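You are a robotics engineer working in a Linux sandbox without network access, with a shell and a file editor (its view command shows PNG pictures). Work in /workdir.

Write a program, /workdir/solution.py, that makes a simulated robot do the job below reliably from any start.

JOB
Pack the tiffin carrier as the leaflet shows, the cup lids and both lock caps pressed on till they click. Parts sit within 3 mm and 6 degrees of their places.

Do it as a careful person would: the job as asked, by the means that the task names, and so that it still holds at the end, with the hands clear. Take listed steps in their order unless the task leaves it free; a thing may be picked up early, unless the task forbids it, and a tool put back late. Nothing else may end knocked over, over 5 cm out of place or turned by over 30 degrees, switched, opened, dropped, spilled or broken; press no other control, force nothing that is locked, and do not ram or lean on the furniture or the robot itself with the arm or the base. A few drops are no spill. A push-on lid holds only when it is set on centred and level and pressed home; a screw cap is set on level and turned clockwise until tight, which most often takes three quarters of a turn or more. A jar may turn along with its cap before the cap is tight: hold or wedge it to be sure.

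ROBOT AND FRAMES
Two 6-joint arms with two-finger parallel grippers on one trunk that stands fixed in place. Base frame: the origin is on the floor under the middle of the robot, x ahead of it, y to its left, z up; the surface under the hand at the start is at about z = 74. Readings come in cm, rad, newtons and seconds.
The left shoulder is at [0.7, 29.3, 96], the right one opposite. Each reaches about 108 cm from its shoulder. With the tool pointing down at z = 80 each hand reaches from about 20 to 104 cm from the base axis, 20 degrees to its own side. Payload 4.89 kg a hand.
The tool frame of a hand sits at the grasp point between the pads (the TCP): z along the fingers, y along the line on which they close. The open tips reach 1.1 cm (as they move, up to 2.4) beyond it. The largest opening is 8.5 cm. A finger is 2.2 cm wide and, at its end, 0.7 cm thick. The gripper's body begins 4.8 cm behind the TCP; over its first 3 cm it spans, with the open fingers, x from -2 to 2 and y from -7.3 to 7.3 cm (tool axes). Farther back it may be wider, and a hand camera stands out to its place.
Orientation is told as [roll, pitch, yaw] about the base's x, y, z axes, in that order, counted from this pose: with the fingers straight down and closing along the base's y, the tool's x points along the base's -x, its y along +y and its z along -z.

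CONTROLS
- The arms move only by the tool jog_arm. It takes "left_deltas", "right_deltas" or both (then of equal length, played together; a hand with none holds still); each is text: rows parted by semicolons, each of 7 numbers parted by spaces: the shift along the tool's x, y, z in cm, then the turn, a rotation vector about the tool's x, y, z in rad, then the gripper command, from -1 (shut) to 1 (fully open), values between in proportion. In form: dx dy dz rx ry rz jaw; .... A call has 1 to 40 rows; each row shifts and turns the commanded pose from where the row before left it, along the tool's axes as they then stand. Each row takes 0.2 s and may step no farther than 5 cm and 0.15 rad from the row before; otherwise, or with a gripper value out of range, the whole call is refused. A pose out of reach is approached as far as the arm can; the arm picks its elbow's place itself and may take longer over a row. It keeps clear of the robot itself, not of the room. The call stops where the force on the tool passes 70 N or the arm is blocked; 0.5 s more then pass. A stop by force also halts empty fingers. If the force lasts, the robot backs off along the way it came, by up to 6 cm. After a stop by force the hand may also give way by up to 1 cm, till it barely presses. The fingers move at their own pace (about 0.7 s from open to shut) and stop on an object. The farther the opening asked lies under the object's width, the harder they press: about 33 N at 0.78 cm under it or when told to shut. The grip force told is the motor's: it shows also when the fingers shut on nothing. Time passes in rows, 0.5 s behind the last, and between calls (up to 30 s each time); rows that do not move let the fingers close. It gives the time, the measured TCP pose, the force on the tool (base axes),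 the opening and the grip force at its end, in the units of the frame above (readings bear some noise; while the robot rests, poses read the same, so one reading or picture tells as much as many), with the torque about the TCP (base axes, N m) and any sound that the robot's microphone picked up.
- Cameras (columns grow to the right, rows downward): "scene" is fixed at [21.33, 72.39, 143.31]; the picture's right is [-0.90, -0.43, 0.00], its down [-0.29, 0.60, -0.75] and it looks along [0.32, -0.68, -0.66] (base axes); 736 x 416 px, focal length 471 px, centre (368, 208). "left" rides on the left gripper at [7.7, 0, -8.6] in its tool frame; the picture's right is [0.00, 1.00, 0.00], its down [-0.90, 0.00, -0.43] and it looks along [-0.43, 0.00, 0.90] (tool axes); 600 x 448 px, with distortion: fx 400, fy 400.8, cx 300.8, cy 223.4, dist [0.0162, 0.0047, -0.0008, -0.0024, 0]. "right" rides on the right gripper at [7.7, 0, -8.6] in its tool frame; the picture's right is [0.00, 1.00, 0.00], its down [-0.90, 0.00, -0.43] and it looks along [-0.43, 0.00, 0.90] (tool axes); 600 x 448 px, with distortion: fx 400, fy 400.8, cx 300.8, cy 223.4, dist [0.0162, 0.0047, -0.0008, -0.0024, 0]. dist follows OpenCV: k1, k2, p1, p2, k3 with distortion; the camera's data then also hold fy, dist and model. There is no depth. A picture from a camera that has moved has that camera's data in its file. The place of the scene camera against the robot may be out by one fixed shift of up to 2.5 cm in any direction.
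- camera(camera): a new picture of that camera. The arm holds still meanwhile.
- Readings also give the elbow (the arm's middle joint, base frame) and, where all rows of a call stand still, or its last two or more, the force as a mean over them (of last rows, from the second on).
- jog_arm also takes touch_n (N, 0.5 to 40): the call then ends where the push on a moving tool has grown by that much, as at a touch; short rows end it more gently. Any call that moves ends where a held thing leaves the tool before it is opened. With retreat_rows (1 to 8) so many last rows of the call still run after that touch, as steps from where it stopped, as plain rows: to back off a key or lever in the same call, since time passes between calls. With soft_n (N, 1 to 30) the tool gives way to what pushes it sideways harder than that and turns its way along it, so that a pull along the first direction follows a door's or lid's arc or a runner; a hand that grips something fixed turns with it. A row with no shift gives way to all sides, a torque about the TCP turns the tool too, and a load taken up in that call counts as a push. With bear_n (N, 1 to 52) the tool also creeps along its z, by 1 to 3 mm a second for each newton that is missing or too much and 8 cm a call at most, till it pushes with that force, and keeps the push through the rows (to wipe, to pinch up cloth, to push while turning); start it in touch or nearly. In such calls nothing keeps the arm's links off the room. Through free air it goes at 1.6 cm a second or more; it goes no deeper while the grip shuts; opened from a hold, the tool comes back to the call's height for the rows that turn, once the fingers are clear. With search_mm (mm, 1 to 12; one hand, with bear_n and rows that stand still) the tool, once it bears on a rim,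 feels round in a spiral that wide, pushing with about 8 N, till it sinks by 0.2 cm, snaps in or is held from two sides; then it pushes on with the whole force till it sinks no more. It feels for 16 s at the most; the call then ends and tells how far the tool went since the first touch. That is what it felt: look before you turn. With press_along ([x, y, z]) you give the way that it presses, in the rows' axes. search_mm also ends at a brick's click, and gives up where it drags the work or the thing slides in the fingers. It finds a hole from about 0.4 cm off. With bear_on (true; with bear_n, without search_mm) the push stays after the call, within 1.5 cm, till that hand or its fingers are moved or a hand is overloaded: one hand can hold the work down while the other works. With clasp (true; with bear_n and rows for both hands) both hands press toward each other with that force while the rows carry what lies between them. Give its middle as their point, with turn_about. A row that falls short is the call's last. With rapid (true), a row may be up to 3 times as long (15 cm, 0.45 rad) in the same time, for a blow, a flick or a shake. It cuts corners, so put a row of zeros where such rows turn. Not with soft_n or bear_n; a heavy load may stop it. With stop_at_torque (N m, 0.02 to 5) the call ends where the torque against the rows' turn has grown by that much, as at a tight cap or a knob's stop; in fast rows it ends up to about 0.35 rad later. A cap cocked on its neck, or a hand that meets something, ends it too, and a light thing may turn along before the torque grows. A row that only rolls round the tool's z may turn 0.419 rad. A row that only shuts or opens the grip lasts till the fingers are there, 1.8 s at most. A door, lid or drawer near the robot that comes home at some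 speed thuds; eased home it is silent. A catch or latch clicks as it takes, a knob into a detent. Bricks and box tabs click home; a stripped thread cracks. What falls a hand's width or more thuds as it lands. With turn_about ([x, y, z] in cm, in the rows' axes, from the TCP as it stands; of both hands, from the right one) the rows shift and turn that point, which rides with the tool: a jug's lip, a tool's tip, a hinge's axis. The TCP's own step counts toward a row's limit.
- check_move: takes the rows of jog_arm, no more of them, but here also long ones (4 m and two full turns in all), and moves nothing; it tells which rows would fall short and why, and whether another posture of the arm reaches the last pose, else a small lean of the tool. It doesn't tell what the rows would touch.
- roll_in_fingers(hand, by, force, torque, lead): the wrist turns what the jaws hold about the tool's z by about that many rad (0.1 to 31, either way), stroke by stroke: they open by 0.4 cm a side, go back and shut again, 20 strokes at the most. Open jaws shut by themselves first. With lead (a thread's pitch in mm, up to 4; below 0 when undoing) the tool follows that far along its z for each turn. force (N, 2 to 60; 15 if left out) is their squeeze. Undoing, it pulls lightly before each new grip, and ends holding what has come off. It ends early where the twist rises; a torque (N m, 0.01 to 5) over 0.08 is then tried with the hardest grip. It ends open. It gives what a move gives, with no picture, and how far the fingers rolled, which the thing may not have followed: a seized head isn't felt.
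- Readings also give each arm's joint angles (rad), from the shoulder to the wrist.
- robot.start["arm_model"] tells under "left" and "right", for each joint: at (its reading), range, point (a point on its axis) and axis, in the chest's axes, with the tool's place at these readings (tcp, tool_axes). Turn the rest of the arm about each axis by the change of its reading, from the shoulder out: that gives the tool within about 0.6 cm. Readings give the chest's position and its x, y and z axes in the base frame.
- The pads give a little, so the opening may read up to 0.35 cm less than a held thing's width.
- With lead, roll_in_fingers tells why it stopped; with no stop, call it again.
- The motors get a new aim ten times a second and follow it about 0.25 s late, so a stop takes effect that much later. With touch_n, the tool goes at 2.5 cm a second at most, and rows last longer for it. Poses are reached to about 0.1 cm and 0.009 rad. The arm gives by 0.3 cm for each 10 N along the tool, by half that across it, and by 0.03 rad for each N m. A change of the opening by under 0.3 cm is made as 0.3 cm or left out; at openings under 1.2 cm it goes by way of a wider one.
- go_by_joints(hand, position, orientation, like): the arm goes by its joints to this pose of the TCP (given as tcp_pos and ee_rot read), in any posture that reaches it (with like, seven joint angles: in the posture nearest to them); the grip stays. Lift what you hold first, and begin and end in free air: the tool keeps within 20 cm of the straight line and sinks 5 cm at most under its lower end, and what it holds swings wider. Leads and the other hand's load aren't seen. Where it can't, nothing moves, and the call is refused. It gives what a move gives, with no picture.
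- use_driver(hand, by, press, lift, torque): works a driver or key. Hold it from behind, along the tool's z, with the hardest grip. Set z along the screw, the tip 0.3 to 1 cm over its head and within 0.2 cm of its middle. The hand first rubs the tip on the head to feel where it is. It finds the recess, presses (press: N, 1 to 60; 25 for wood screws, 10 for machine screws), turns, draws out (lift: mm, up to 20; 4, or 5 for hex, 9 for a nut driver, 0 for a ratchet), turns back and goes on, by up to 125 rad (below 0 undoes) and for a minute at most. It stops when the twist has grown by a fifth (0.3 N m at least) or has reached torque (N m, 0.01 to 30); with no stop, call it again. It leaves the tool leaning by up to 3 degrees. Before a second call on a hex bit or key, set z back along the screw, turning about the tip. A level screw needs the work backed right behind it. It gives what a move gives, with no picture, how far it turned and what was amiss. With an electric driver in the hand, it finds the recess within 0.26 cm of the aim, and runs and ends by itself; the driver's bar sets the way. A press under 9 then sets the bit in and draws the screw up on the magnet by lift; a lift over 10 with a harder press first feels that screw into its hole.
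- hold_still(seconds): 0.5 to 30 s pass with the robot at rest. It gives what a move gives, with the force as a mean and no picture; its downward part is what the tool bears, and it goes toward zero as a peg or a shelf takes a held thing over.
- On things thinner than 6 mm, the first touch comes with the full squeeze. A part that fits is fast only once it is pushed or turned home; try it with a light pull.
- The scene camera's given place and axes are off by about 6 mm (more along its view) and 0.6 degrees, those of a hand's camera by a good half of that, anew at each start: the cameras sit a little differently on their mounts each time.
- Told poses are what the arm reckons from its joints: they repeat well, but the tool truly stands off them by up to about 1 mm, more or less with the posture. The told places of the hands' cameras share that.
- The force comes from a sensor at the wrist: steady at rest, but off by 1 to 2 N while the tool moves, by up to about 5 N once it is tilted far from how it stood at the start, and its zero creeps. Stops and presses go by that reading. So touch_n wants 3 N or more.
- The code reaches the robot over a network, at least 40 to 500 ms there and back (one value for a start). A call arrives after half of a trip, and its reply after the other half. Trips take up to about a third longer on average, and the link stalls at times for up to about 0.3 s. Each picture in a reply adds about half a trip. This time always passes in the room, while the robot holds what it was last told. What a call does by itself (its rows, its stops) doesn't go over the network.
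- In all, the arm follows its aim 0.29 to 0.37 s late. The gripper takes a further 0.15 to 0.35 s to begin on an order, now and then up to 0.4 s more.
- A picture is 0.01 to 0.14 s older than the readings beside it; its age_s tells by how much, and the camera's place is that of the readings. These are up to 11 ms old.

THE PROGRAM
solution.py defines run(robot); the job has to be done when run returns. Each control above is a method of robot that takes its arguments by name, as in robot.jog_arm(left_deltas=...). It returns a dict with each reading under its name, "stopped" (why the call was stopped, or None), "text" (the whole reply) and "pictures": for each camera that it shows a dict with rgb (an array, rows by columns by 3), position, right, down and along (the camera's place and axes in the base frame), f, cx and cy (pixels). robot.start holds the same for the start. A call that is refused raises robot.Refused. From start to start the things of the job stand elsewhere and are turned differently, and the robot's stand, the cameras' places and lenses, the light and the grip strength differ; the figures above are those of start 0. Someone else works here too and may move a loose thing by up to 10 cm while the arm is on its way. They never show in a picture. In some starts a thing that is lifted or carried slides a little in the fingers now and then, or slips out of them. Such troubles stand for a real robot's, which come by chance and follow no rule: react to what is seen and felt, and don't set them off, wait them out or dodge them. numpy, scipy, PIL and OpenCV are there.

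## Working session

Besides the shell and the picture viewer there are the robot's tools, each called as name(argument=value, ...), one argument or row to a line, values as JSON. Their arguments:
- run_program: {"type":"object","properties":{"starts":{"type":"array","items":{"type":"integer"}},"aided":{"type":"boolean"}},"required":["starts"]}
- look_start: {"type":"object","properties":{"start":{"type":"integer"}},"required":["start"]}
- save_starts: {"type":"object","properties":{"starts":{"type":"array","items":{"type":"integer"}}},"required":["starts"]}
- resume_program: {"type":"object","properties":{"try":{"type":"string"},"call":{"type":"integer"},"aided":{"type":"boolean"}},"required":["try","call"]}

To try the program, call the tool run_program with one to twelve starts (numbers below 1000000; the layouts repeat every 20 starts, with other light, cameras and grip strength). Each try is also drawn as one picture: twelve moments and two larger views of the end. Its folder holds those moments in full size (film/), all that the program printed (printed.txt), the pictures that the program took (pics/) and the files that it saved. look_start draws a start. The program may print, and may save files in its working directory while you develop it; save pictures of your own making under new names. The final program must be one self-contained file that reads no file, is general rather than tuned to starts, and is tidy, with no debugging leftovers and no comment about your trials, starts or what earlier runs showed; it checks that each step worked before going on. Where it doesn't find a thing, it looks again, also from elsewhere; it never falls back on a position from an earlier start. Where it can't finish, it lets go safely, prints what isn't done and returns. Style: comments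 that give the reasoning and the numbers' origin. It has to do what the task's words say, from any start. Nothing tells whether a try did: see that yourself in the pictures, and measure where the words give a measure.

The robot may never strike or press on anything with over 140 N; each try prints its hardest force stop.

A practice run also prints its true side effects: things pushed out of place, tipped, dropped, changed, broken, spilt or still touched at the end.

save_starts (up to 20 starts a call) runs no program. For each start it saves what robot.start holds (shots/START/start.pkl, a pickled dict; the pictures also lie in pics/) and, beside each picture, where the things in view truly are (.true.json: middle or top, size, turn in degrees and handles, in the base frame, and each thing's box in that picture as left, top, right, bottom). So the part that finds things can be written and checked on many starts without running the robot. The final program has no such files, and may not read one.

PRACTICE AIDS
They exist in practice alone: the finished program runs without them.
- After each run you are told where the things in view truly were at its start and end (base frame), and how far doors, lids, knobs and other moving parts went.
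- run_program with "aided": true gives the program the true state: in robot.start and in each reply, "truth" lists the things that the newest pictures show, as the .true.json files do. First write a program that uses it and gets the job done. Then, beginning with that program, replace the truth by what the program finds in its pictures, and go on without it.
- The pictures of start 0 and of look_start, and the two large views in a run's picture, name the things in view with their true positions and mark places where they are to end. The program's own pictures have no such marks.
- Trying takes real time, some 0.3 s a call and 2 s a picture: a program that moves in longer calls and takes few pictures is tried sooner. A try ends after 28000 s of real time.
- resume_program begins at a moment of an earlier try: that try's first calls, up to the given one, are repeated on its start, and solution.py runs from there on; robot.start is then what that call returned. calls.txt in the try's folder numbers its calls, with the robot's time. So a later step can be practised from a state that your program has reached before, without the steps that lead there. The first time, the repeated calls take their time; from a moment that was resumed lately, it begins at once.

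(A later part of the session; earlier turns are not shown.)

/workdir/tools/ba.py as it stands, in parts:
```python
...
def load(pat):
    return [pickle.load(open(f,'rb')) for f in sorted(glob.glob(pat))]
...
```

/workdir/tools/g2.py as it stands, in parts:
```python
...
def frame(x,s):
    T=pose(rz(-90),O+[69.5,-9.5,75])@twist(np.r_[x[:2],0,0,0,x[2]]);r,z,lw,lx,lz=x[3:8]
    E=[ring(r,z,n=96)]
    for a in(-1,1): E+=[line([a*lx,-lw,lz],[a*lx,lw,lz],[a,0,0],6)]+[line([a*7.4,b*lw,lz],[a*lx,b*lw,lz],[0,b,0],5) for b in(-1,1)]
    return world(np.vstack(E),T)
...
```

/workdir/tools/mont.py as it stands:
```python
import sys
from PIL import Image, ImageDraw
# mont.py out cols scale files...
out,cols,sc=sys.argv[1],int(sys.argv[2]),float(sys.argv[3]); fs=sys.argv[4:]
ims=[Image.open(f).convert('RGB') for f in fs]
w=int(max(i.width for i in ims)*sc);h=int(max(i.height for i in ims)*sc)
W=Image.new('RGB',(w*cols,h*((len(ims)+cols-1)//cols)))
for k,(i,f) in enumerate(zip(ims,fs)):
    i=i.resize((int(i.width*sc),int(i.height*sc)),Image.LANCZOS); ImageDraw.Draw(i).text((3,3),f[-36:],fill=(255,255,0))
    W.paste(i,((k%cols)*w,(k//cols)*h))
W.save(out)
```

View /workdir/out/m1.png

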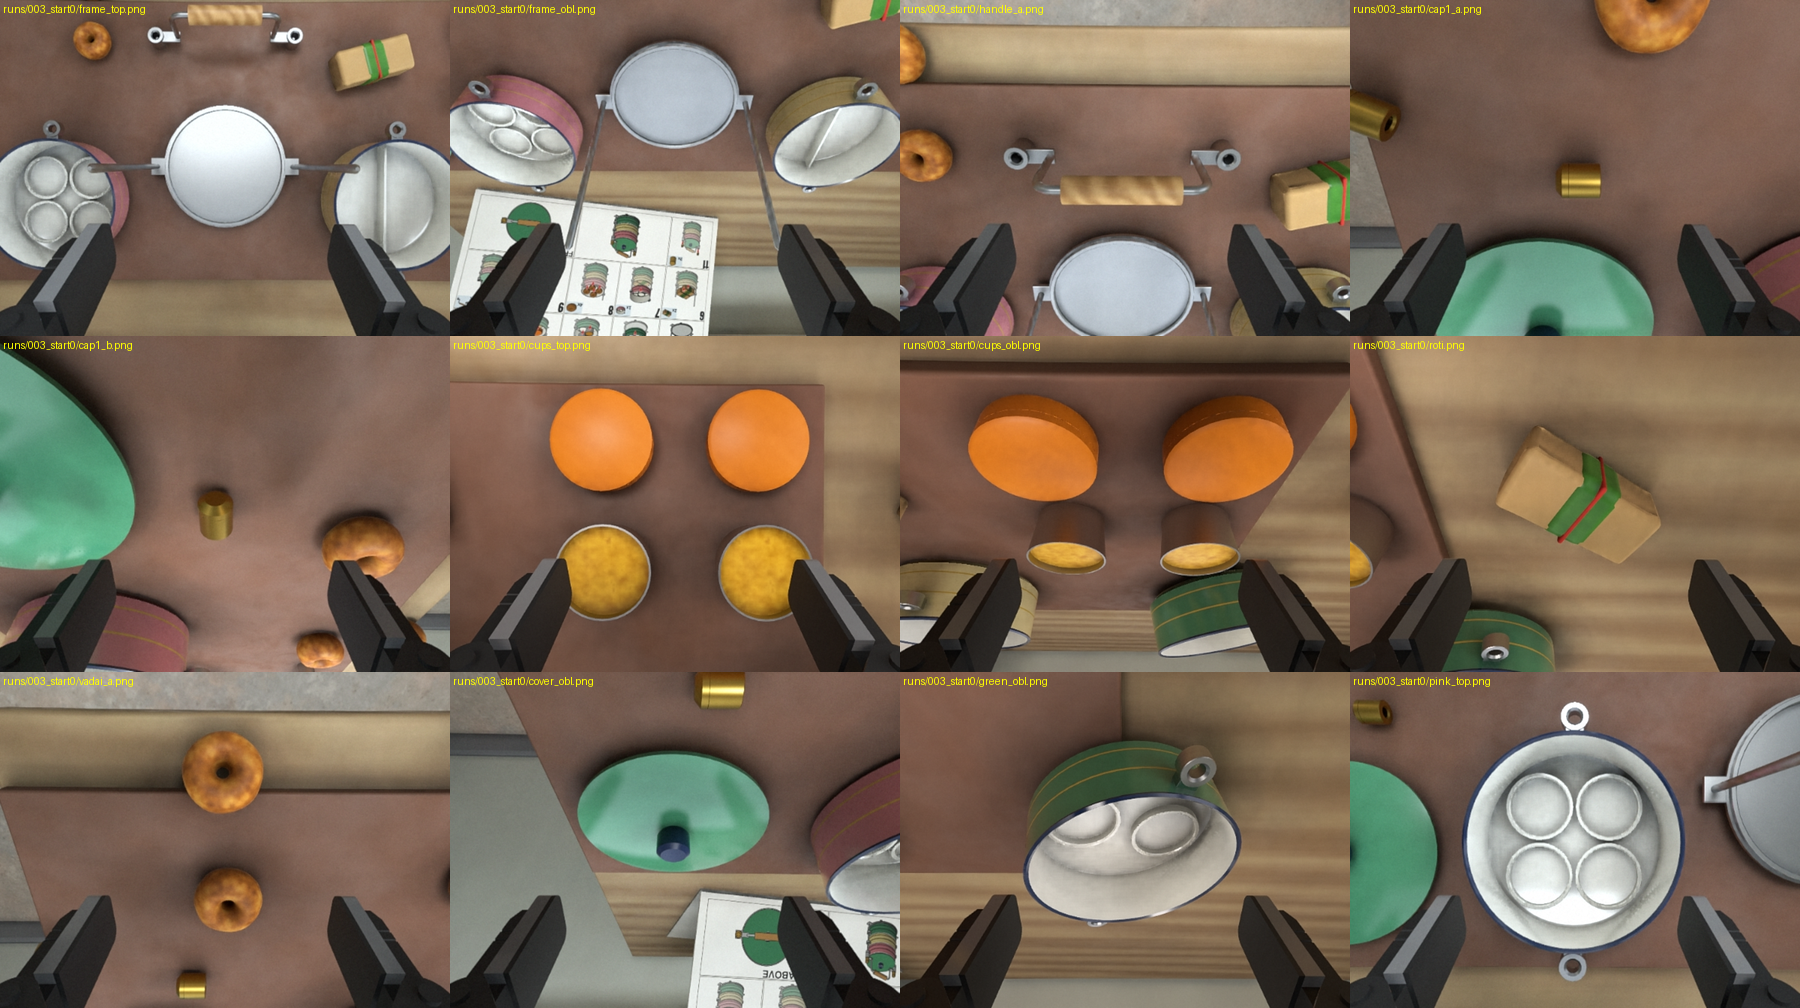

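```bash
cd /workdir; python - <<'EOF'
import pickle,numpy as np
np.set_printoptions(suppress=True,precision=3,linewidth=200)
st=pickle.load(open('shots/0/start.pkl','rb'))
print([k for k in st])
print({k:v for k,v in st['pictures']['left'].items() if k!='rgb'})
for h in('left','right'):
    m=st['arm_model'][h]
    print(h,m if not isinstance(m,dict) else '\n'.join(f'{k}: {v}' for k,v in m.items()))
for s in range(20):
    st=pickle.load(open(f'shots/{s}/start.pkl','rb'))
    print(s,st['left_tcp_pos'],st['right_tcp_pos'],st['left_ee_rot'],st['chest position'],st['chest axes'][0])
EOF
cat runs/009_start0/calls.txt | tail -5 | cut -c1-300; ls runs/009_start0/pics | head; cat runs/009_start0/pics/$(ls runs/009_start0/pics | grep json | tail -1)
```

```text
['stopped', 'text', 't', 'left_tcp_pos', 'left_ee_rot', 'left_contact_force', 'left_ft_torque', 'left_gripper_width', 'left_gripper_force', 'left_joint angles', 'left_elbow', 'right_tcp_pos', 'right_ee_rot', 'right_contact_force', 'right_ft_torque', 'right_gripper_width', 'right_gripper_force', 'right_joint angles', 'right_elbow', 'chest position', 'chest axes', 'pictures', 'arm_model']
{'position': array([ 47.95,   6.63, 112.4 ]), 'right': array([-0.001,  1.   , -0.   ]), 'down': array([0.903, 0.001, 0.43 ]), 'along': array([ 0.43 , -0.   , -0.903]), 'f': 400.0, 'cx': 300.8, 'cy': 223.4, 'fy': 400.8, 'dist': array([ 0.016,  0.005, -0.001, -0.002,  0.   ]), 'model': 'radial', 'age_s': 0.112}
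left at: [0.39724, 0.27, 0.0, 1.53118, 1.80031, 1.5701, 0.39811]
range: [[-2.96706, 2.96706], [-1.65806, 1.95477], [0.0, 0.0], [0.03491, 2.86234], [-1.15192, 4.76475], [-2.96706, 2.96706], [-3.05433, 3.05433]]
point: [[6.0, 42.0, 0.0], [0.66, 29.27, 0.0], [0.66, 29.27, 0.0], [16.18, 36.97, 40.96], [51.37, 22.2, 32.01], [46.46, 10.49, 32.01], [55.67, 6.62, 22.0]]
axis: [[0.0, 0.0, -1.0], [0.3869, 0.9221, 0.0], [0.0, 0.0, 0.0], [0.3869, 0.9221, 0.0], [-0.3869, -0.9221, 0.0], [0.9221, -0.3869, -0.0009], [0.0012, 0.0003, 1.0]]
slides: [False, False, False, False, False, False, False]
tcp: [55.65, 6.61, 7.79]
tool_axes: [[-1.0, -0.0008, 0.0012], [-0.0008, 1.0, -0.0003], [-0.0012, -0.0003, -1.0]]
right at: [-0.27, -0.09652, 0.0, 1.85371, 1.7565, 1.57167, -0.27035]
range: [[-2.96706, 2.96706], [-1.65806, 1.95477], [0.0, 0.0], [0.03491, 2.86234], [-1.15192, 4.76475], [-2.96706, 2.96706], [-3.05433, 3.05433]]
point: [[6.0, -42.0, 0.0], [9.68, -28.7, 0.0], [9.68, -28.7, 0.0], [2.24, -40.23, 42.3], [39.37, -50.51, 35.04], [42.75, -38.27, 35.04], [52.38, -40.94, 25.03]]
axis: [[0.0, 0.0, 1.0], [0.2667, 0.9638, 0.0], [0.0, 0.0, 0.0], [0.2667, 0.9638, 0.0], [-0.2667, -0.9638, 0.0], [-0.9638, 0.2667, 0.0007], [-0.0009, -0.0006, -1.0]]
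slides: [False, False, False, False, False, False, False]
tcp: [52.37, -40.95, 10.83]
tool_axes: [[-1.0, -0.0004, 0.0009], [-0.0004, 1.0, -0.0006], [-0.0009, -0.0006, -1.0]]
0 [55.64, 6.62, 103.78] [52.41, -40.94, 106.84] [0.0, 0.002, 0.002] [0.0, 0.0, 95.99] [1.0, 0.0004, 0.0]
1 [55.89, 3.28, 106.76] [49.08, -37.76, 101.18] [-0.002, 0.0, 0.0] [-0.0, -0.01, 95.98] [1.0, 0.0004, 0.0]
2 [55.07, 10.61, 110.38] [55.26, -30.78, 110.09] [0.0, 0.0, 0.002] [0.01, 0.0, 96.0] [1.0, 0.0004, 0.0]
3 [55.47, 8.12, 104.81] [58.06, -40.06, 102.67] [0.0, 0.002, 0.001] [0.0, 0.01, 96.0] [1.0, 0.0, 0.0]
4 [55.08, 10.41, 103.23] [59.92, -35.96, 108.77] [0.0, 0.0, 0.002] [-0.0, 0.01, 96.0] [1.0, 0.0004, 0.0]
5 [51.84, 21.38, 103.06] [62.15, -32.13, 102.13] [0.0, 0.0, 0.0] [-0.0, -0.0, 96.01] [1.0, 0.0004, 0.0]
6 [54.01, 15.03, 105.74] [61.5, -31.29, 101.13] [0.0, 0.0, -0.002] [0.0, -0.0, 95.98] [1.0, 0.0, 0.0]
7 [59.58, 24.69, 109.74] [62.89, -35.2, 104.83] [0.0, 0.0, 0.002] [0.0, -0.01, 96.0] [1.0, 0.0004, 0.0]
8 [55.16, 9.86, 109.21] [58.5, -46.07, 107.59] [0.0, 0.0, 0.0] [0.01, -0.0, 96.01] [1.0, 0.0004, 0.0]
9 [63.86, 40.44, 103.5] [53.0, -18.26, 109.29] [0.0, 0.0, 0.0] [-0.02, 0.01, 96.0] [1.0, 0.0, 0.0]
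10 [47.42, 0.01, 110.93] [56.43, -50.1, 100.74] [0.002, 0.002, 0.0] [-0.01, 0.0, 96.01] [1.0, 0.0004, 0.0]
11 [52.51, 19.73, 110.56] [71.32, -34.25, 101.92] [-0.002, -0.002, -0.002] [0.0, -0.0, 96.0] [1.0, 0.0004, 0.0]
12 [52.91, 18.4, 110.22] [50.6, -33.65, 107.38] [0.0, 0.001, -0.001] [0.0, 0.0, 96.0] [1.0, 0.0, 0.0]
13 [67.22, 23.8, 101.74] [56.7, -33.84, 100.35] [0.0, -0.002, 0.0] [0.0, 0.01, 96.01] [1.0, 0.0004, 0.0]
14 [54.29, 13.98, 110.53] [49.62, -34.74, 103.14] [-0.002, -0.002, 0.002] [-0.01, 0.02, 96.0] [1.0, 0.0004, 0.0]
15 [55.49, 7.58, 106.88] [58.26, -35.91, 110.41] [0.0, 0.002, 0.0] [-0.0, 0.01, 95.99] [1.0, 0.0, 0.0]
16 [57.18, 30.43, 107.37] [53.94, -27.17, 108.87] [0.0, -0.002, 0.0] [-0.0, 0.0, 96.0] [1.0, 0.0, 0.0]
17 [63.33, 29.81, 101.77] [70.64, -35.97, 101.11] [0.002, 0.0, 0.002] [0.0, -0.0, 95.99] [1.0, 0.0004, 0.0]
18 [65.05, 28.48, 103.83] [62.13, -22.6, 104.41] [0.0, 0.0, 0.0] [0.01, -0.0, 95.98] [1.0, 0.0, 0.0]
19 [54.69, 26.84, 109.51] [61.61, -33.49, 102.81] [0.0, 0.0, 0.0] [0.0, 0.02, 95.98] [1.0, 0.0004, 0.0]
92 125.4 s jog_arm
93 125.6 s camera
94 126.8 s hold_still
95 126.9 s camera
96 128.1 s hold_still
000_left.json
000_left.png
000_right.json
000_right.png
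000_scene.json
000_scene.png
005_left.json
005_left.png
009_left.json
009_left.png
{"position": [21.33, 72.39, 143.31], "right": [-0.9021, -0.4316, 0.0], "down": [-0.2854, 0.5965, -0.7502], "along": [0.3238, -0.6767, -0.6612], "f": 470.8, "cx": 368.0, "cy": 208.0, "age_s": 0.11}
```

```bash
cd /workdir; ls runs/00[6-9]_start0/*.png | xargs -n1 basename | tr '\n' ' '; python tools/mont.py out/m1.png 4 0.75 runs/007_start0/{cup_in0,cup_over1,lid_over1,lid_pressed1}.png runs/008_start0/{cream_in,roti_over1,pink_in,cover_in,handle_over}.png runs/009_start0/{cap_pre,cap_in,cap_over}.png
```

```text
film.png t_lift.png t_open.png t_over.png t_shut.png t_side.png cup_done0.png cup_done1.png cup_in0.png cup_in1.png cup_over0.png cup_over1.png film.png lid_done0.png lid_done1.png lid_in0.png lid_in1.png lid_over0.png lid_over1.png lid_pressed0.png lid_pressed1.png t_side.png t_side2.png cover_done.png cover_in.png cream_in.png film.png handle_done.png handle_in.png handle_over.png l6.png l6a.png l7.png l7a.png pink_in.png roti_done0.png roti_done1.png roti_in0.png roti_in1.png roti_over0.png roti_over1.png vad_done0.png vad_done1.png vad_done2.png vad_done3.png vad_in0.png vad_in1.png vad_in2.png vad_in3.png cap_in.png cap_over.png cap_pre.png cap_side.png cap_side2.png cap_side3.png cap_side4.png cap_side5.png film.png roti_at0.png roti_at1.png roti_done0.png roti_done1.png roti_in0.png roti_in1.png 
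```

View /workdir/out/m1.png

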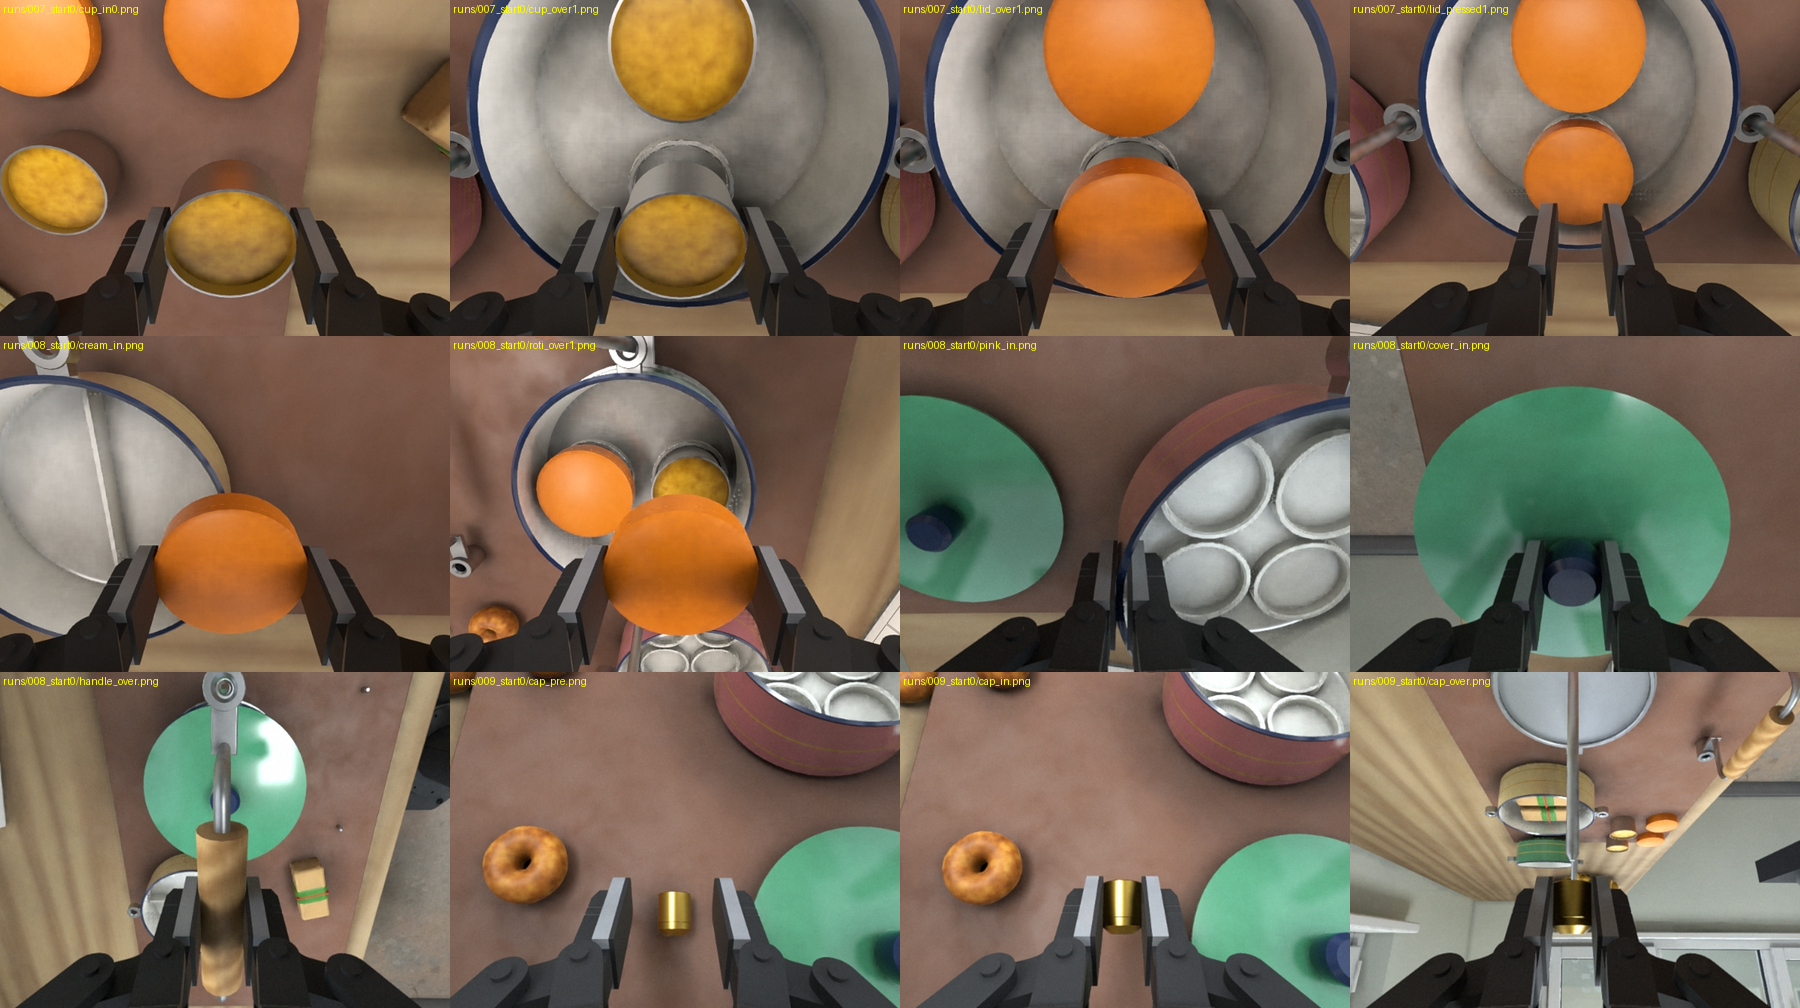

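```bash
cd /workdir; mkdir -p src dev
cat > src/10_geometry.py <<'EOF'
import itertools
import math

import cv2
import numpy as np
from scipy.spatial.transform import Rotation

inverse = np.linalg.inv
length = np.linalg.norm


class Setback(Exception):
    """A step did not work. It may be tried again after a new look."""


# ---------------------------------------------------------------------------- geometry

def pose(rotation=np.eye(3), position=(0, 0, 0)):
    result = np.eye(4)
    result[:3, :3], result[:3, 3] = rotation, position
    return result


def shift(x=0.0, y=0.0, z=0.0):
    return pose(position=(x, y, z))


def turn(axis, degrees):
    return twist(np.r_[0, 0, 0, math.radians(degrees) * np.eye(3)["xyz".index(axis)]])


def twist(step):
    """The pose for a shift (first three numbers) and a rotation vector (last three, rad)."""
    return pose(cv2.Rodrigues(np.array(step[3:6], float))[0], step[:3])


def untwist(frame):
    return np.r_[frame[:3, 3], Rotation.from_matrix(frame[:3, :3]).as_rotvec()]


def moved(frame, points):
    return np.asarray(points, float) @ frame[:3, :3].T + frame[:3, 3]


def unit(vectors):
    return vectors / np.maximum(length(vectors, axis=-1, keepdims=True), 1e-9)


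def angle_between(a, b):
    return math.degrees(math.atan2(length(np.cross(a, b)), np.dot(a, b)))


def tilt_of(frame):
    return angle_between(frame[:3, 2], (0, 0, 1))


def yaw_of(frame):
    return math.degrees(math.atan2(frame[1, 0], frame[0, 0]))


def upright(position, yaw=0.0):
    return shift(*position) @ turn("z", yaw)


def gap_between(a, b):
    """How far two poses lie apart, seen from above."""
    return length(a[:2, 3] - b[:2, 3])


def circle(radius, z=0.0, middle=(0, 0), count=None):
    """Points on a level circle, by default some 5 mm apart."""
    count = count or max(6, round(4 * math.pi * radius))
    angles = (np.arange(count) + 0.5) * 2 * math.pi / count
    return np.c_[middle[0] + radius * np.cos(angles), middle[1] + radius * np.sin(angles),
                 np.full(count, z)]


def box_corners(box):
    """The corners of a box that is given as (x0, x1, y0, y1, z0, z1)."""
    return np.array(list(itertools.product(box[0:2], box[2:4], box[4:6])), float)


DOWN = turn("y", 180)  # the tool with its fingers down, closing along the base's y
EOF
cat > src/40_arm.py <<'EOF'

# ---------------------------------------------------------------------------- the arms

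FULL_OPENING = 8.53


def posture(side, tools):
    """Solves the arm for many tool poses. The lengths are those of robot.start["arm_model"].

    Gives the span that upper arm and forearm have to bridge (they add up to 81.7), the last
    joint's angle and the arm's bearing (both rad), and points along wrist and forearm.
    """
    sign = 1 if side == "left" else -1
    shoulder = np.array([6.0, 42.0 * sign, 96.0])
    tool_x, tool_z = tools[:, :3, 0], tools[:, :3, 2]
    wrist = tools[:, :3, 3] - 24.2 * tool_z
    east, north = (wrist - shoulder)[:, :2].T
    bearing = np.arctan2(north, east) + sign * np.arcsin(np.minimum(13.4 / np.hypot(east, north), 1))
    out = np.c_[np.cos(bearing), np.sin(bearing), 0 * bearing]
    across = np.cross((0, 0, 1), out)
    link = unit(np.cross(tool_z, across))
    bend = wrist - 10 * link
    forearm_end = bend + 13.4 * sign * across
    span = length(forearm_end - shoulder, axis=1)
    rise = np.arcsin((forearm_end - shoulder)[:, 2] / span) + np.arccos(
        np.clip((42.5 ** 2 + span ** 2 - 39.2 ** 2) / (2 * 42.5 * span), -1, 1))
    elbow = shoulder + 42.5 * (out * np.cos(rise)[:, None] + np.outer(np.sin(rise), (0, 0, 1)))
    roll = np.arctan2((np.cross(tool_x, link) * tool_z).sum(1), -(tool_x * link).sum(1))
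    links = [wrist + 5 * tool_z, wrist, wrist - 2 * tool_z, bend - 2 * link, bend + 3 * link,
             (bend + forearm_end) / 2] + [forearm_end + f * (elbow - forearm_end) for f in np.arange(0, 0.7, 0.15)]
    return span, roll, bearing, np.stack(links, 1)


def reachable(side, tools):
    """True for poses with the elbow neither stretched nor folded and the wrist off its stop at 3.05 rad."""
    span, roll, _, _ = posture(side, tools)
    return (span < 80.7) & (span > 25) & (abs(roll) < 2.95)


def glide(side, start, end, step, ease=False):
    """Tool poses from start (left out) to end, at most `step` cm and 1.8 * step degrees apart.

    The turn is split into a spin about the vertical and a lean, so a level load stays level, and
    the spin goes round the way that keeps the wrist off its stop.
    """
    change = end[:3, :3] @ start[:3, :3].T
    quaternion = Rotation.from_matrix(change).as_quat()
    spin = 2 * math.atan2(quaternion[2], quaternion[3])
    lean = Rotation.from_matrix(turn("z", -math.degrees(spin))[:3, :3] @ change).as_rotvec()
    _, roll, bearing, _ = posture(side, np.array([start, end]))
    spin += 2 * math.pi * round((np.diff(bearing - roll)[0] - spin) / (2 * math.pi))
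    travel = end[:3, 3] - start[:3, 3]
    count = max(1, math.ceil(max(length(travel), math.degrees(math.hypot(spin, length(lean))) / 1.8) / step))
    weights = np.r_[0.25, 0.6, np.ones(count - 1), 0.6, 0.25] if ease and count > 1 else np.ones(count)
    share = np.cumsum(weights)[:, None] / weights.sum()
    tools = np.tile(np.eye(4), (len(share), 1, 1))
    tools[:, :3, :3] = (Rotation.from_rotvec(share * (0, 0, spin))
                        * Rotation.from_rotvec(share * lean)).as_matrix() @ start[:3, :3]
    tools[:, :3, 3] = start[:3, 3] + share * travel
    return tools


def told_camera(picture):
    left, _, right = np.linalg.svd(np.c_[picture["right"], picture["down"], picture["along"]])
    return pose(left @ right, picture["position"])


class Arm:
    """One arm with its gripper and camera.

    The tool's pose is taken from the camera's told pose whenever there is a picture, so that
    what the camera measures and where the tool is sent share one frame.
    """

    def __init__(self, robot, side):
        self.robot, self.side = robot, side
        self.reply = robot.start
        self.offset = np.zeros(3)       # tool by the camera minus tool by the readings
        self.aim = self.felt_pose()
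        self.mount = inverse(self.aim) @ told_camera(robot.start["pictures"][side])
        self.correction = np.eye(4)     # the true camera in the told camera's frame
        self.opening = FULL_OPENING     # as last asked
        self.load = None                # the part in the fingers
        self.hold = None                # its pose in the tool frame

    def reading(self, name):
        return self.reply[f"{self.side}_{name}"]

    def felt_pose(self):
        attitude = Rotation.from_euler("xyz", self.reading("ee_rot")).as_matrix() @ DOWN[:3, :3]
        return pose(attitude, np.add(self.reading("tcp_pos"), self.offset))

    def follow(self, tools, **options):
        """Sends the tool through these poses, a row each. Gives the reason of a stop, or None."""
        for first in range(0, len(tools), 40):
            rows = []
            for tool in tools[first:first + 40]:
                row = np.r_[untwist(inverse(self.aim) @ tool), 2 * self.opening / FULL_OPENING - 1]
                rows.append(" ".join(f"{value:.5f}" for value in row))
                self.aim = tool
            self.reply = self.robot.jog_arm(**{f"{self.side}_deltas": "; ".join(rows)}, **options)
            if self.reply["stopped"]:
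                self.aim = self.felt_pose()
                return self.reply["stopped"]
        return None

    def move(self, *waypoints, step=4.0):
        """A move through free air. Two rows of rest at its end let the arm settle."""
        corners = [self.aim, *waypoints]
        tools = [tool for start, end in zip(corners, waypoints)
                 for tool in glide(self.side, start, end, step, ease=True)]
        stopped = self.follow(tools + [corners[-1]] * 2)
        if stopped:
            raise Setback(f"the {self.side} arm was stopped: {stopped}")

    def grip(self, opening):
        """Asks for an opening and gives the width that the fingers reached."""
        self.opening = min(opening, FULL_OPENING)
        self.follow([self.aim])
        return self.reading("gripper_width")

    def shoot(self):
        picture = self.robot.camera(camera=self.side)["pictures"][self.side]
        self.aim = told_camera(picture) @ inverse(self.mount)
        self.offset = self.aim[:3, 3] - self.reading("tcp_pos")
        return Shot(picture, self)

    def viewpoint(self, target, distance, yaw, pitch):
        """The tool pose that shows the target just above the picture's middle, clear of the fingers."""
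        attitude = turn("z", yaw) @ turn("y", pitch) @ DOWN
        seen_at = moved(attitude @ self.mount, distance * unit(np.array([0, -0.08, 1])))
        return shift(*(np.asarray(target) - seen_at)) @ attitude
EOF
cat > dev/survey.py <<'EOF'
import pickle,time
class Shot:
    def __init__(s,picture,arm): s.picture=picture
def run(robot):
    arms={h:Arm(robot,h) for h in('left','right')}
    park={h:shift(40,s*52,110)@DOWN for h,s in(('left',1),('right',-1))}
    out=[];t0=time.time()
    arms['right'].move(park['right'])
    for h,ys in(('left',(4,28,52)),('right',(-44,-22,2))):
        a=arms[h]
        for x,pitch,yy in((57,15,ys),(82,0,ys[::-1])):
            for y in yy:
                a.move(a.viewpoint((x,y,75),46,0,pitch),step=4.5)
                p=a.shoot().picture
                out.append(dict(picture=p,side=h,reply={k:v for k,v in a.reply.items() if k not in('pictures','text')}))
        a.move(park[h])
    r=robot.hold_still(seconds=.5)
    pickle.dump(out,open('survey.pkl','wb'))
    print('t',r['t'],'real',round(time.time()-t0),time.strftime('%H:%M:%S'))
EOF
cat src/10_geometry.py src/40_arm.py dev/survey.py > solution.py
python - <<'EOF'
import sys,pickle;sys.path.insert(0,'/workdir')
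from solution import *
np.set_printoptions(suppress=True,precision=2,linewidth=200)
class R: start=pickle.load(open('/workdir/shots/0/start.pkl','rb'))
for h,ys in(('left',(4,28,52)),('right',(-44,-22,2))):
    a=Arm(R,h);s,r,b,l=posture(h,a.aim[None]);print(s,r,b,l[0,[1,3,6,-1]])
    T=np.array([a.viewpoint((x,y,75),46,0,p) for x,p in((57,15),(82,0)) for y in ys]);print(T[:,:3,3],posture(h,T)[0])
EOF
```

```text
[58.95] [-0.4] [-0.4] [[ 55.69   6.62 127.98]
 [ 44.62  11.26 128.  ]
 [ 51.65  22.85 128.  ]
 [ 30.54  31.7  133.37]]
[[ 57.4    4.01 110.44]
 [ 57.4   28.01 110.44]
 [ 57.4   52.01 110.44]
 [ 73.21   4.01 109.34]
 [ 73.21  28.01 109.34]
 [ 73.21  52.01 109.34]] [70.61 62.85 62.05 75.96 68.53 67.93]
[49.19] [-0.27] [-0.27] [[ 52.46 -40.94 131.04]
 [ 40.89 -37.74 131.06]
 [ 39.25 -51.19 131.06]
 [ 16.97 -45.03 135.41]]
[[ 57.46 -43.88 110.35]
 [ 57.46 -21.88 110.35]
 [ 57.46   2.12 110.35]
 [ 73.3  -43.88 109.26]
 [ 73.3  -21.88 109.26]
 [ 73.3    2.12 109.26]] [61.48 64.2  73.54 67.36 69.85 78.82]
```

```bash
cd /workdir; python - <<'EOF'
s=open('dev/survey.py').read()
s=s.replace("out.append(dict(picture=p,","a.reply=robot.hold_still(seconds=.5)\n                out.append(dict(picture=p,")
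open('dev/survey.py','w').write(s)
EOF
cat src/10_geometry.py src/40_arm.py dev/survey.py > solution.py
```

```text
(no output)
```

run_program(
  starts=[1,2,3,4],
  aided=true,
)

```text
start 1: the program ran to its end; ended at 70 s after 40 calls; force stops 0; side effects: none; picture: runs/010_start1/film.png
truly, at the start (base frame, cm): tiffin frame middle [69.5, -4.5, 84.4], turned -90.0 degrees; green tiffin tier middle [80.8, 37.7, 77.6], turned -51.0 degrees; cream tiffin tier middle [72.2, 15.2, 77.6], turned 96.0 degrees; pink tiffin tier middle [73.5, -23.0, 77.6], turned 0.0 degrees; dhal cup middle [57.7, 38.9, 76.5], turned -170.0 degrees; dhal cup middle [52.8, 10.5, 76.5], turned 168.0 degrees; roti parcel middle [52.3, 21.7, 76.6], turned -180.0 degrees; roti parcel middle [60.7, 14.0, 76.6], turned -90.0 degrees; vadai fritter middle [56.3, -45.7, 76.1], turned -61.0 degrees; vadai fritter middle [58.7, -30.0, 76.1], turned -88.0 degrees; vadai fritter middle [60.2, -20.5, 76.1], turned -90.0 degrees; vadai fritter middle [82.5, -11.3, 76.1], turned -109.0 degrees; tiffin cover middle [74.5, -40.3, 76.6], turned -90.0 degrees; tiffin handle middle [54.5, -4.5, 78.8], turned -90.0 degrees; orange cup lid middle [49.3, 38.2, 75.4], turned -41.0 degrees; orange cup lid middle [52.9, 28.6, 75.8], turned 84.0 degrees
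truly, at the end (base frame, cm): tiffin frame middle [69.5, -4.5, 84.4], turned -90.0 degrees; green tiffin tier middle [80.8, 37.7, 77.6], turned -51.0 degrees; cream tiffin tier middle [72.2, 15.2, 77.6], turned 96.0 degrees; pink tiffin tier middle [73.5, -23.0, 77.6], turned 0.0 degrees; dhal cup middle [57.7, 38.9, 76.5], turned -170.0 degrees; roti parcel middle [60.7, 14.0, 76.6], turned -90.0 degrees; vadai fritter middle [56.3, -45.7, 76.1], turned -61.0 degrees; vadai fritter middle [58.7, -30.0, 76.1], turned -88.0 degrees; vadai fritter middle [60.2, -20.5, 76.1], turned -90.0 degrees; vadai fritter middle [82.5, -11.3, 76.1], turned -109.0 degrees; tiffin cover middle [74.5, -40.3, 76.6], turned -90.0 degrees; orange cup lid middle [49.3, 38.2, 75.4], turned -41.0 degrees; brass lock cap middle [49.7, -42.7, 75.8], turned 26.0 degrees; brass lock cap middle [50.5, -37.9, 75.8], turned -36.0 degrees
t 70.0 real 62 01:30:32

start 2: the program ran to its end; ended at 61 s after 40 calls; force stops 0; side effects: none; picture: runs/010_start2/film.png
truly, at the start (base frame, cm): tiffin frame middle [82.5, -7.8, 84.4], turned 173.0 degrees; green tiffin tier middle [90.2, 35.2, 77.5], turned -89.0 degrees; cream tiffin tier middle [88.5, 9.0, 77.6], turned 0.0 degrees; pink tiffin tier middle [88.5, -28.0, 77.6], turned 0.0 degrees; dhal cup middle [76.6, 33.3, 76.5], turned 26.0 degrees; dhal cup middle [77.2, 21.0, 76.5], turned 116.0 degrees; roti parcel middle [66.7, 6.0, 76.6], turned 57.0 degrees; roti parcel middle [75.7, 9.0, 76.6], turned -90.0 degrees; vadai fritter middle [68.0, -25.5, 76.1], turned -90.0 degrees; vadai fritter middle [73.9, -25.8, 76.1], turned 89.0 degrees; vadai fritter middle [96.7, -48.2, 76.1], turned -55.0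 degrees; vadai fritter middle [67.9, -49.5, 76.1], turned 77.0 degrees; tiffin cover middle [84.7, -44.4, 76.6], turned 90.0 degrees; tiffin handle middle [69.5, -9.5, 78.8], turned -90.0 degrees; orange cup lid middle [64.3, 39.3, 74.8], turned 166.0 degrees; orange cup lid middle [68.0, 24.0, 75.8], turned 170.0 degrees
truly, at the end (base frame, cm): tiffin frame middle [82.5, -7.8, 84.4], turned 173.0 degrees; green tiffin tier middle [90.2, 35.2, 77.5], turned -89.0 degrees; cream tiffin tier middle [88.5, 9.0, 77.6], turned 0.0 degrees; pink tiffin tier middle [88.5, -28.0, 77.6], turned 0.0 degrees; dhal cup middle [76.6, 33.3, 76.5], turned 26.0 degrees; dhal cup middle [77.2, 21.0, 76.5], turned 116.0 degrees; roti parcel middle [66.7, 6.0, 76.6], turned 57.0 degrees; roti parcel middle [75.7, 9.0, 76.6], turned -90.0 degrees; vadai fritter middle [68.0, -25.5, 76.1], turned -90.0 degrees; vadai fritter middle [73.9, -25.8, 76.1], turned 89.0 degrees; vadai fritter middle [96.7, -48.2, 76.1], turned -55.0 degrees; vadai fritter middle [67.9, -49.5, 76.1], turned 77.0 degrees; tiffin cover middle [84.7, -44.4, 76.6], turned 90.0 degrees; tiffin handle middle [69.5, -9.5, 78.8], turned -90.0 degrees; orange cup lid middle [64.3, 39.3, 74.8], turned 166.0 degrees; orange cup lid middle [68.0, 24.0, 75.8], turned 170.0 degrees
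t 61.0 real 57 01:30:25

start 3: the program ran to its end; ended at 58 s after 40 calls; force stops 0; side effects: none; picture: runs/010_start3/film.png
truly, at the start (base frame, cm): tiffin frame middle [82.7, -12.4, 84.4], turned -10.0 degrees; green tiffin tier middle [83.5, 26.0, 77.6], turned 0.0 degrees; cream tiffin tier middle [83.5, 9.0, 77.6], turned 0.0 degrees; pink tiffin tier middle [84.8, -29.7, 77.6], turned 178.0 degrees; dhal cup middle [79.9, 40.8, 75.5], turned -54.0 degrees; dhal cup middle [70.5, 21.5, 76.5], turned -90.0 degrees; roti parcel middle [60.0, 10.8, 76.6], turned -54.0 degrees; roti parcel middle [69.8, 7.4, 76.6], turned 79.0 degrees; vadai fritter middle [62.1, -43.9, 76.1], turned -31.0 degrees; vadai fritter middle [61.5, -51.5, 76.1], turned 105.0 degrees; vadai fritter middle [70.2, -25.5, 76.1], turned -90.0 degrees; vadai fritter middle [73.4, -41.5, 76.1], turned -154.0 degrees; tiffin cover middle [84.5, -45.3, 76.6], turned -90.0 degrees; tiffin handle middle [64.5, -9.5, 78.8], turned -90.0 degrees; orange cup lid middle [63.3, 30.0, 75.8], turned -90.0 degrees; orange cup lid middle [63.3, 21.0, 75.8], turned -90.0 degrees
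truly, at the end (base frame, cm): tiffin frame middle [82.7, -12.4, 84.4], turned -10.0 degrees; green tiffin tier middle [83.5, 26.0, 77.6], turned 0.0 degrees; cream tiffin tier middle [83.5, 9.0, 77.6], turned 0.0 degrees; pink tiffin tier middle [84.8, -29.7, 77.6], turned 178.0 degrees; dhal cup middle [79.9, 40.8, 75.5], turned -54.0 degrees; dhal cup middle [70.5, 21.5, 76.5], turned -90.0 degrees; roti parcel middle [60.0, 10.8, 76.6], turned -54.0 degrees; roti parcel middle [69.8, 7.4, 76.6], turned 79.0 degrees; vadai fritter middle [62.1, -43.9, 76.1], turned -31.0 degrees; vadai fritter middle [61.5, -51.5, 76.1], turned 105.0 degrees; vadai fritter middle [70.2, -25.5, 76.1], turned -90.0 degrees; vadai fritter middle [73.4, -41.5, 76.1], turned -154.0 degrees; tiffin cover middle [84.5, -45.3, 76.6], turned -90.0 degrees; tiffin handle middle [64.5, -9.5, 78.8], turned -90.0 degrees; orange cup lid middle [63.3, 30.0, 75.8], turned -90.0 degrees; orange cup lid middle [63.3, 21.0, 75.8], turned -90.0 degrees
t 58.2 real 55 01:30:23

start 4: the program ran to its end; ended at 60 s after 40 calls; force stops 0; side effects: none; picture: runs/010_start4/film.png
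truly, at the start (base frame, cm): tiffin frame middle [77.5, -6.1, 84.4], turned -10.0 degrees; green tiffin tier middle [86.5, 33.4, 77.6], turned 140.0 degrees; cream tiffin tier middle [83.5, 14.0, 77.6], turned 0.0 degrees; pink tiffin tier middle [83.5, -23.0, 77.6], turned 0.0 degrees; dhal cup middle [70.5, 35.0, 76.5], turned -90.0 degrees; dhal cup middle [69.9, 47.2, 75.5], turned 106.0 degrees; roti parcel middle [64.0, 17.1, 76.6], turned 83.0 degrees; roti parcel middle [70.7, 14.0, 76.6], turned -90.0 degrees; vadai fritter middle [58.5, -2.0, 75.7], turned -136.0 degrees; vadai fritter middle [57.4, -40.2, 75.1], turned 92.0 degrees; vadai fritter middle [60.5, -20.7, 76.1], turned -113.0 degrees; vadai fritter middle [58.5, -30.2, 75.7], turned -71.0 degrees; tiffin cover middle [84.5, -40.3, 76.6], turned -90.0 degrees; tiffin handle middle [64.5, -4.5, 78.8], turned -90.0 degrees; orange cup lid middle [58.4, 34.4, 75.5], turned 178.0 degrees; orange cup lid middle [68.5, 27.9, 75.8], turned 176.0 degrees
truly, at the end (base frame, cm): tiffin frame middle [77.5, -6.1, 84.4], turned -10.0 degrees; green tiffin tier middle [86.5, 33.4, 77.6], turned 140.0 degrees; cream tiffin tier middle [83.5, 14.0, 77.6], turned 0.0 degrees; pink tiffin tier middle [83.5, -23.0, 77.6], turned 0.0 degrees; dhal cup middle [70.5, 35.0, 76.5], turned -90.0 degrees; dhal cup middle [69.9, 47.2, 75.5], turned 106.0 degrees; roti parcel middle [64.0, 17.1, 76.6], turned 83.0 degrees; roti parcel middle [70.7, 14.0, 76.6], turned -90.0 degrees; vadai fritter middle [57.4, -40.2, 75.1], turned 92.0 degrees; vadai fritter middle [60.5, -20.7, 76.1], turned -113.0 degrees; vadai fritter middle [58.5, -30.2, 75.7], turned -71.0 degrees; tiffin cover middle [84.5, -40.3,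 76.6], turned -90.0 degrees; tiffin handle middle [64.5, -4.5, 78.8], turned -90.0 degrees; orange cup lid middle [58.4, 34.4, 75.5], turned 178.0 degrees; orange cup lid middle [68.5, 27.9, 75.8], turned 176.0 degrees; brass lock cap middle [75.0, -36.8, 75.8], turned 153.0 degrees
t 59.6 real 55 01:30:25
```

```bash
ls /workdir/runs
```

```text
002_start0
003_start0
004_start0
005_start0
006_start0
007_start0
008_start0
009_start0
010_start1
010_start2
010_start3
010_start4
```

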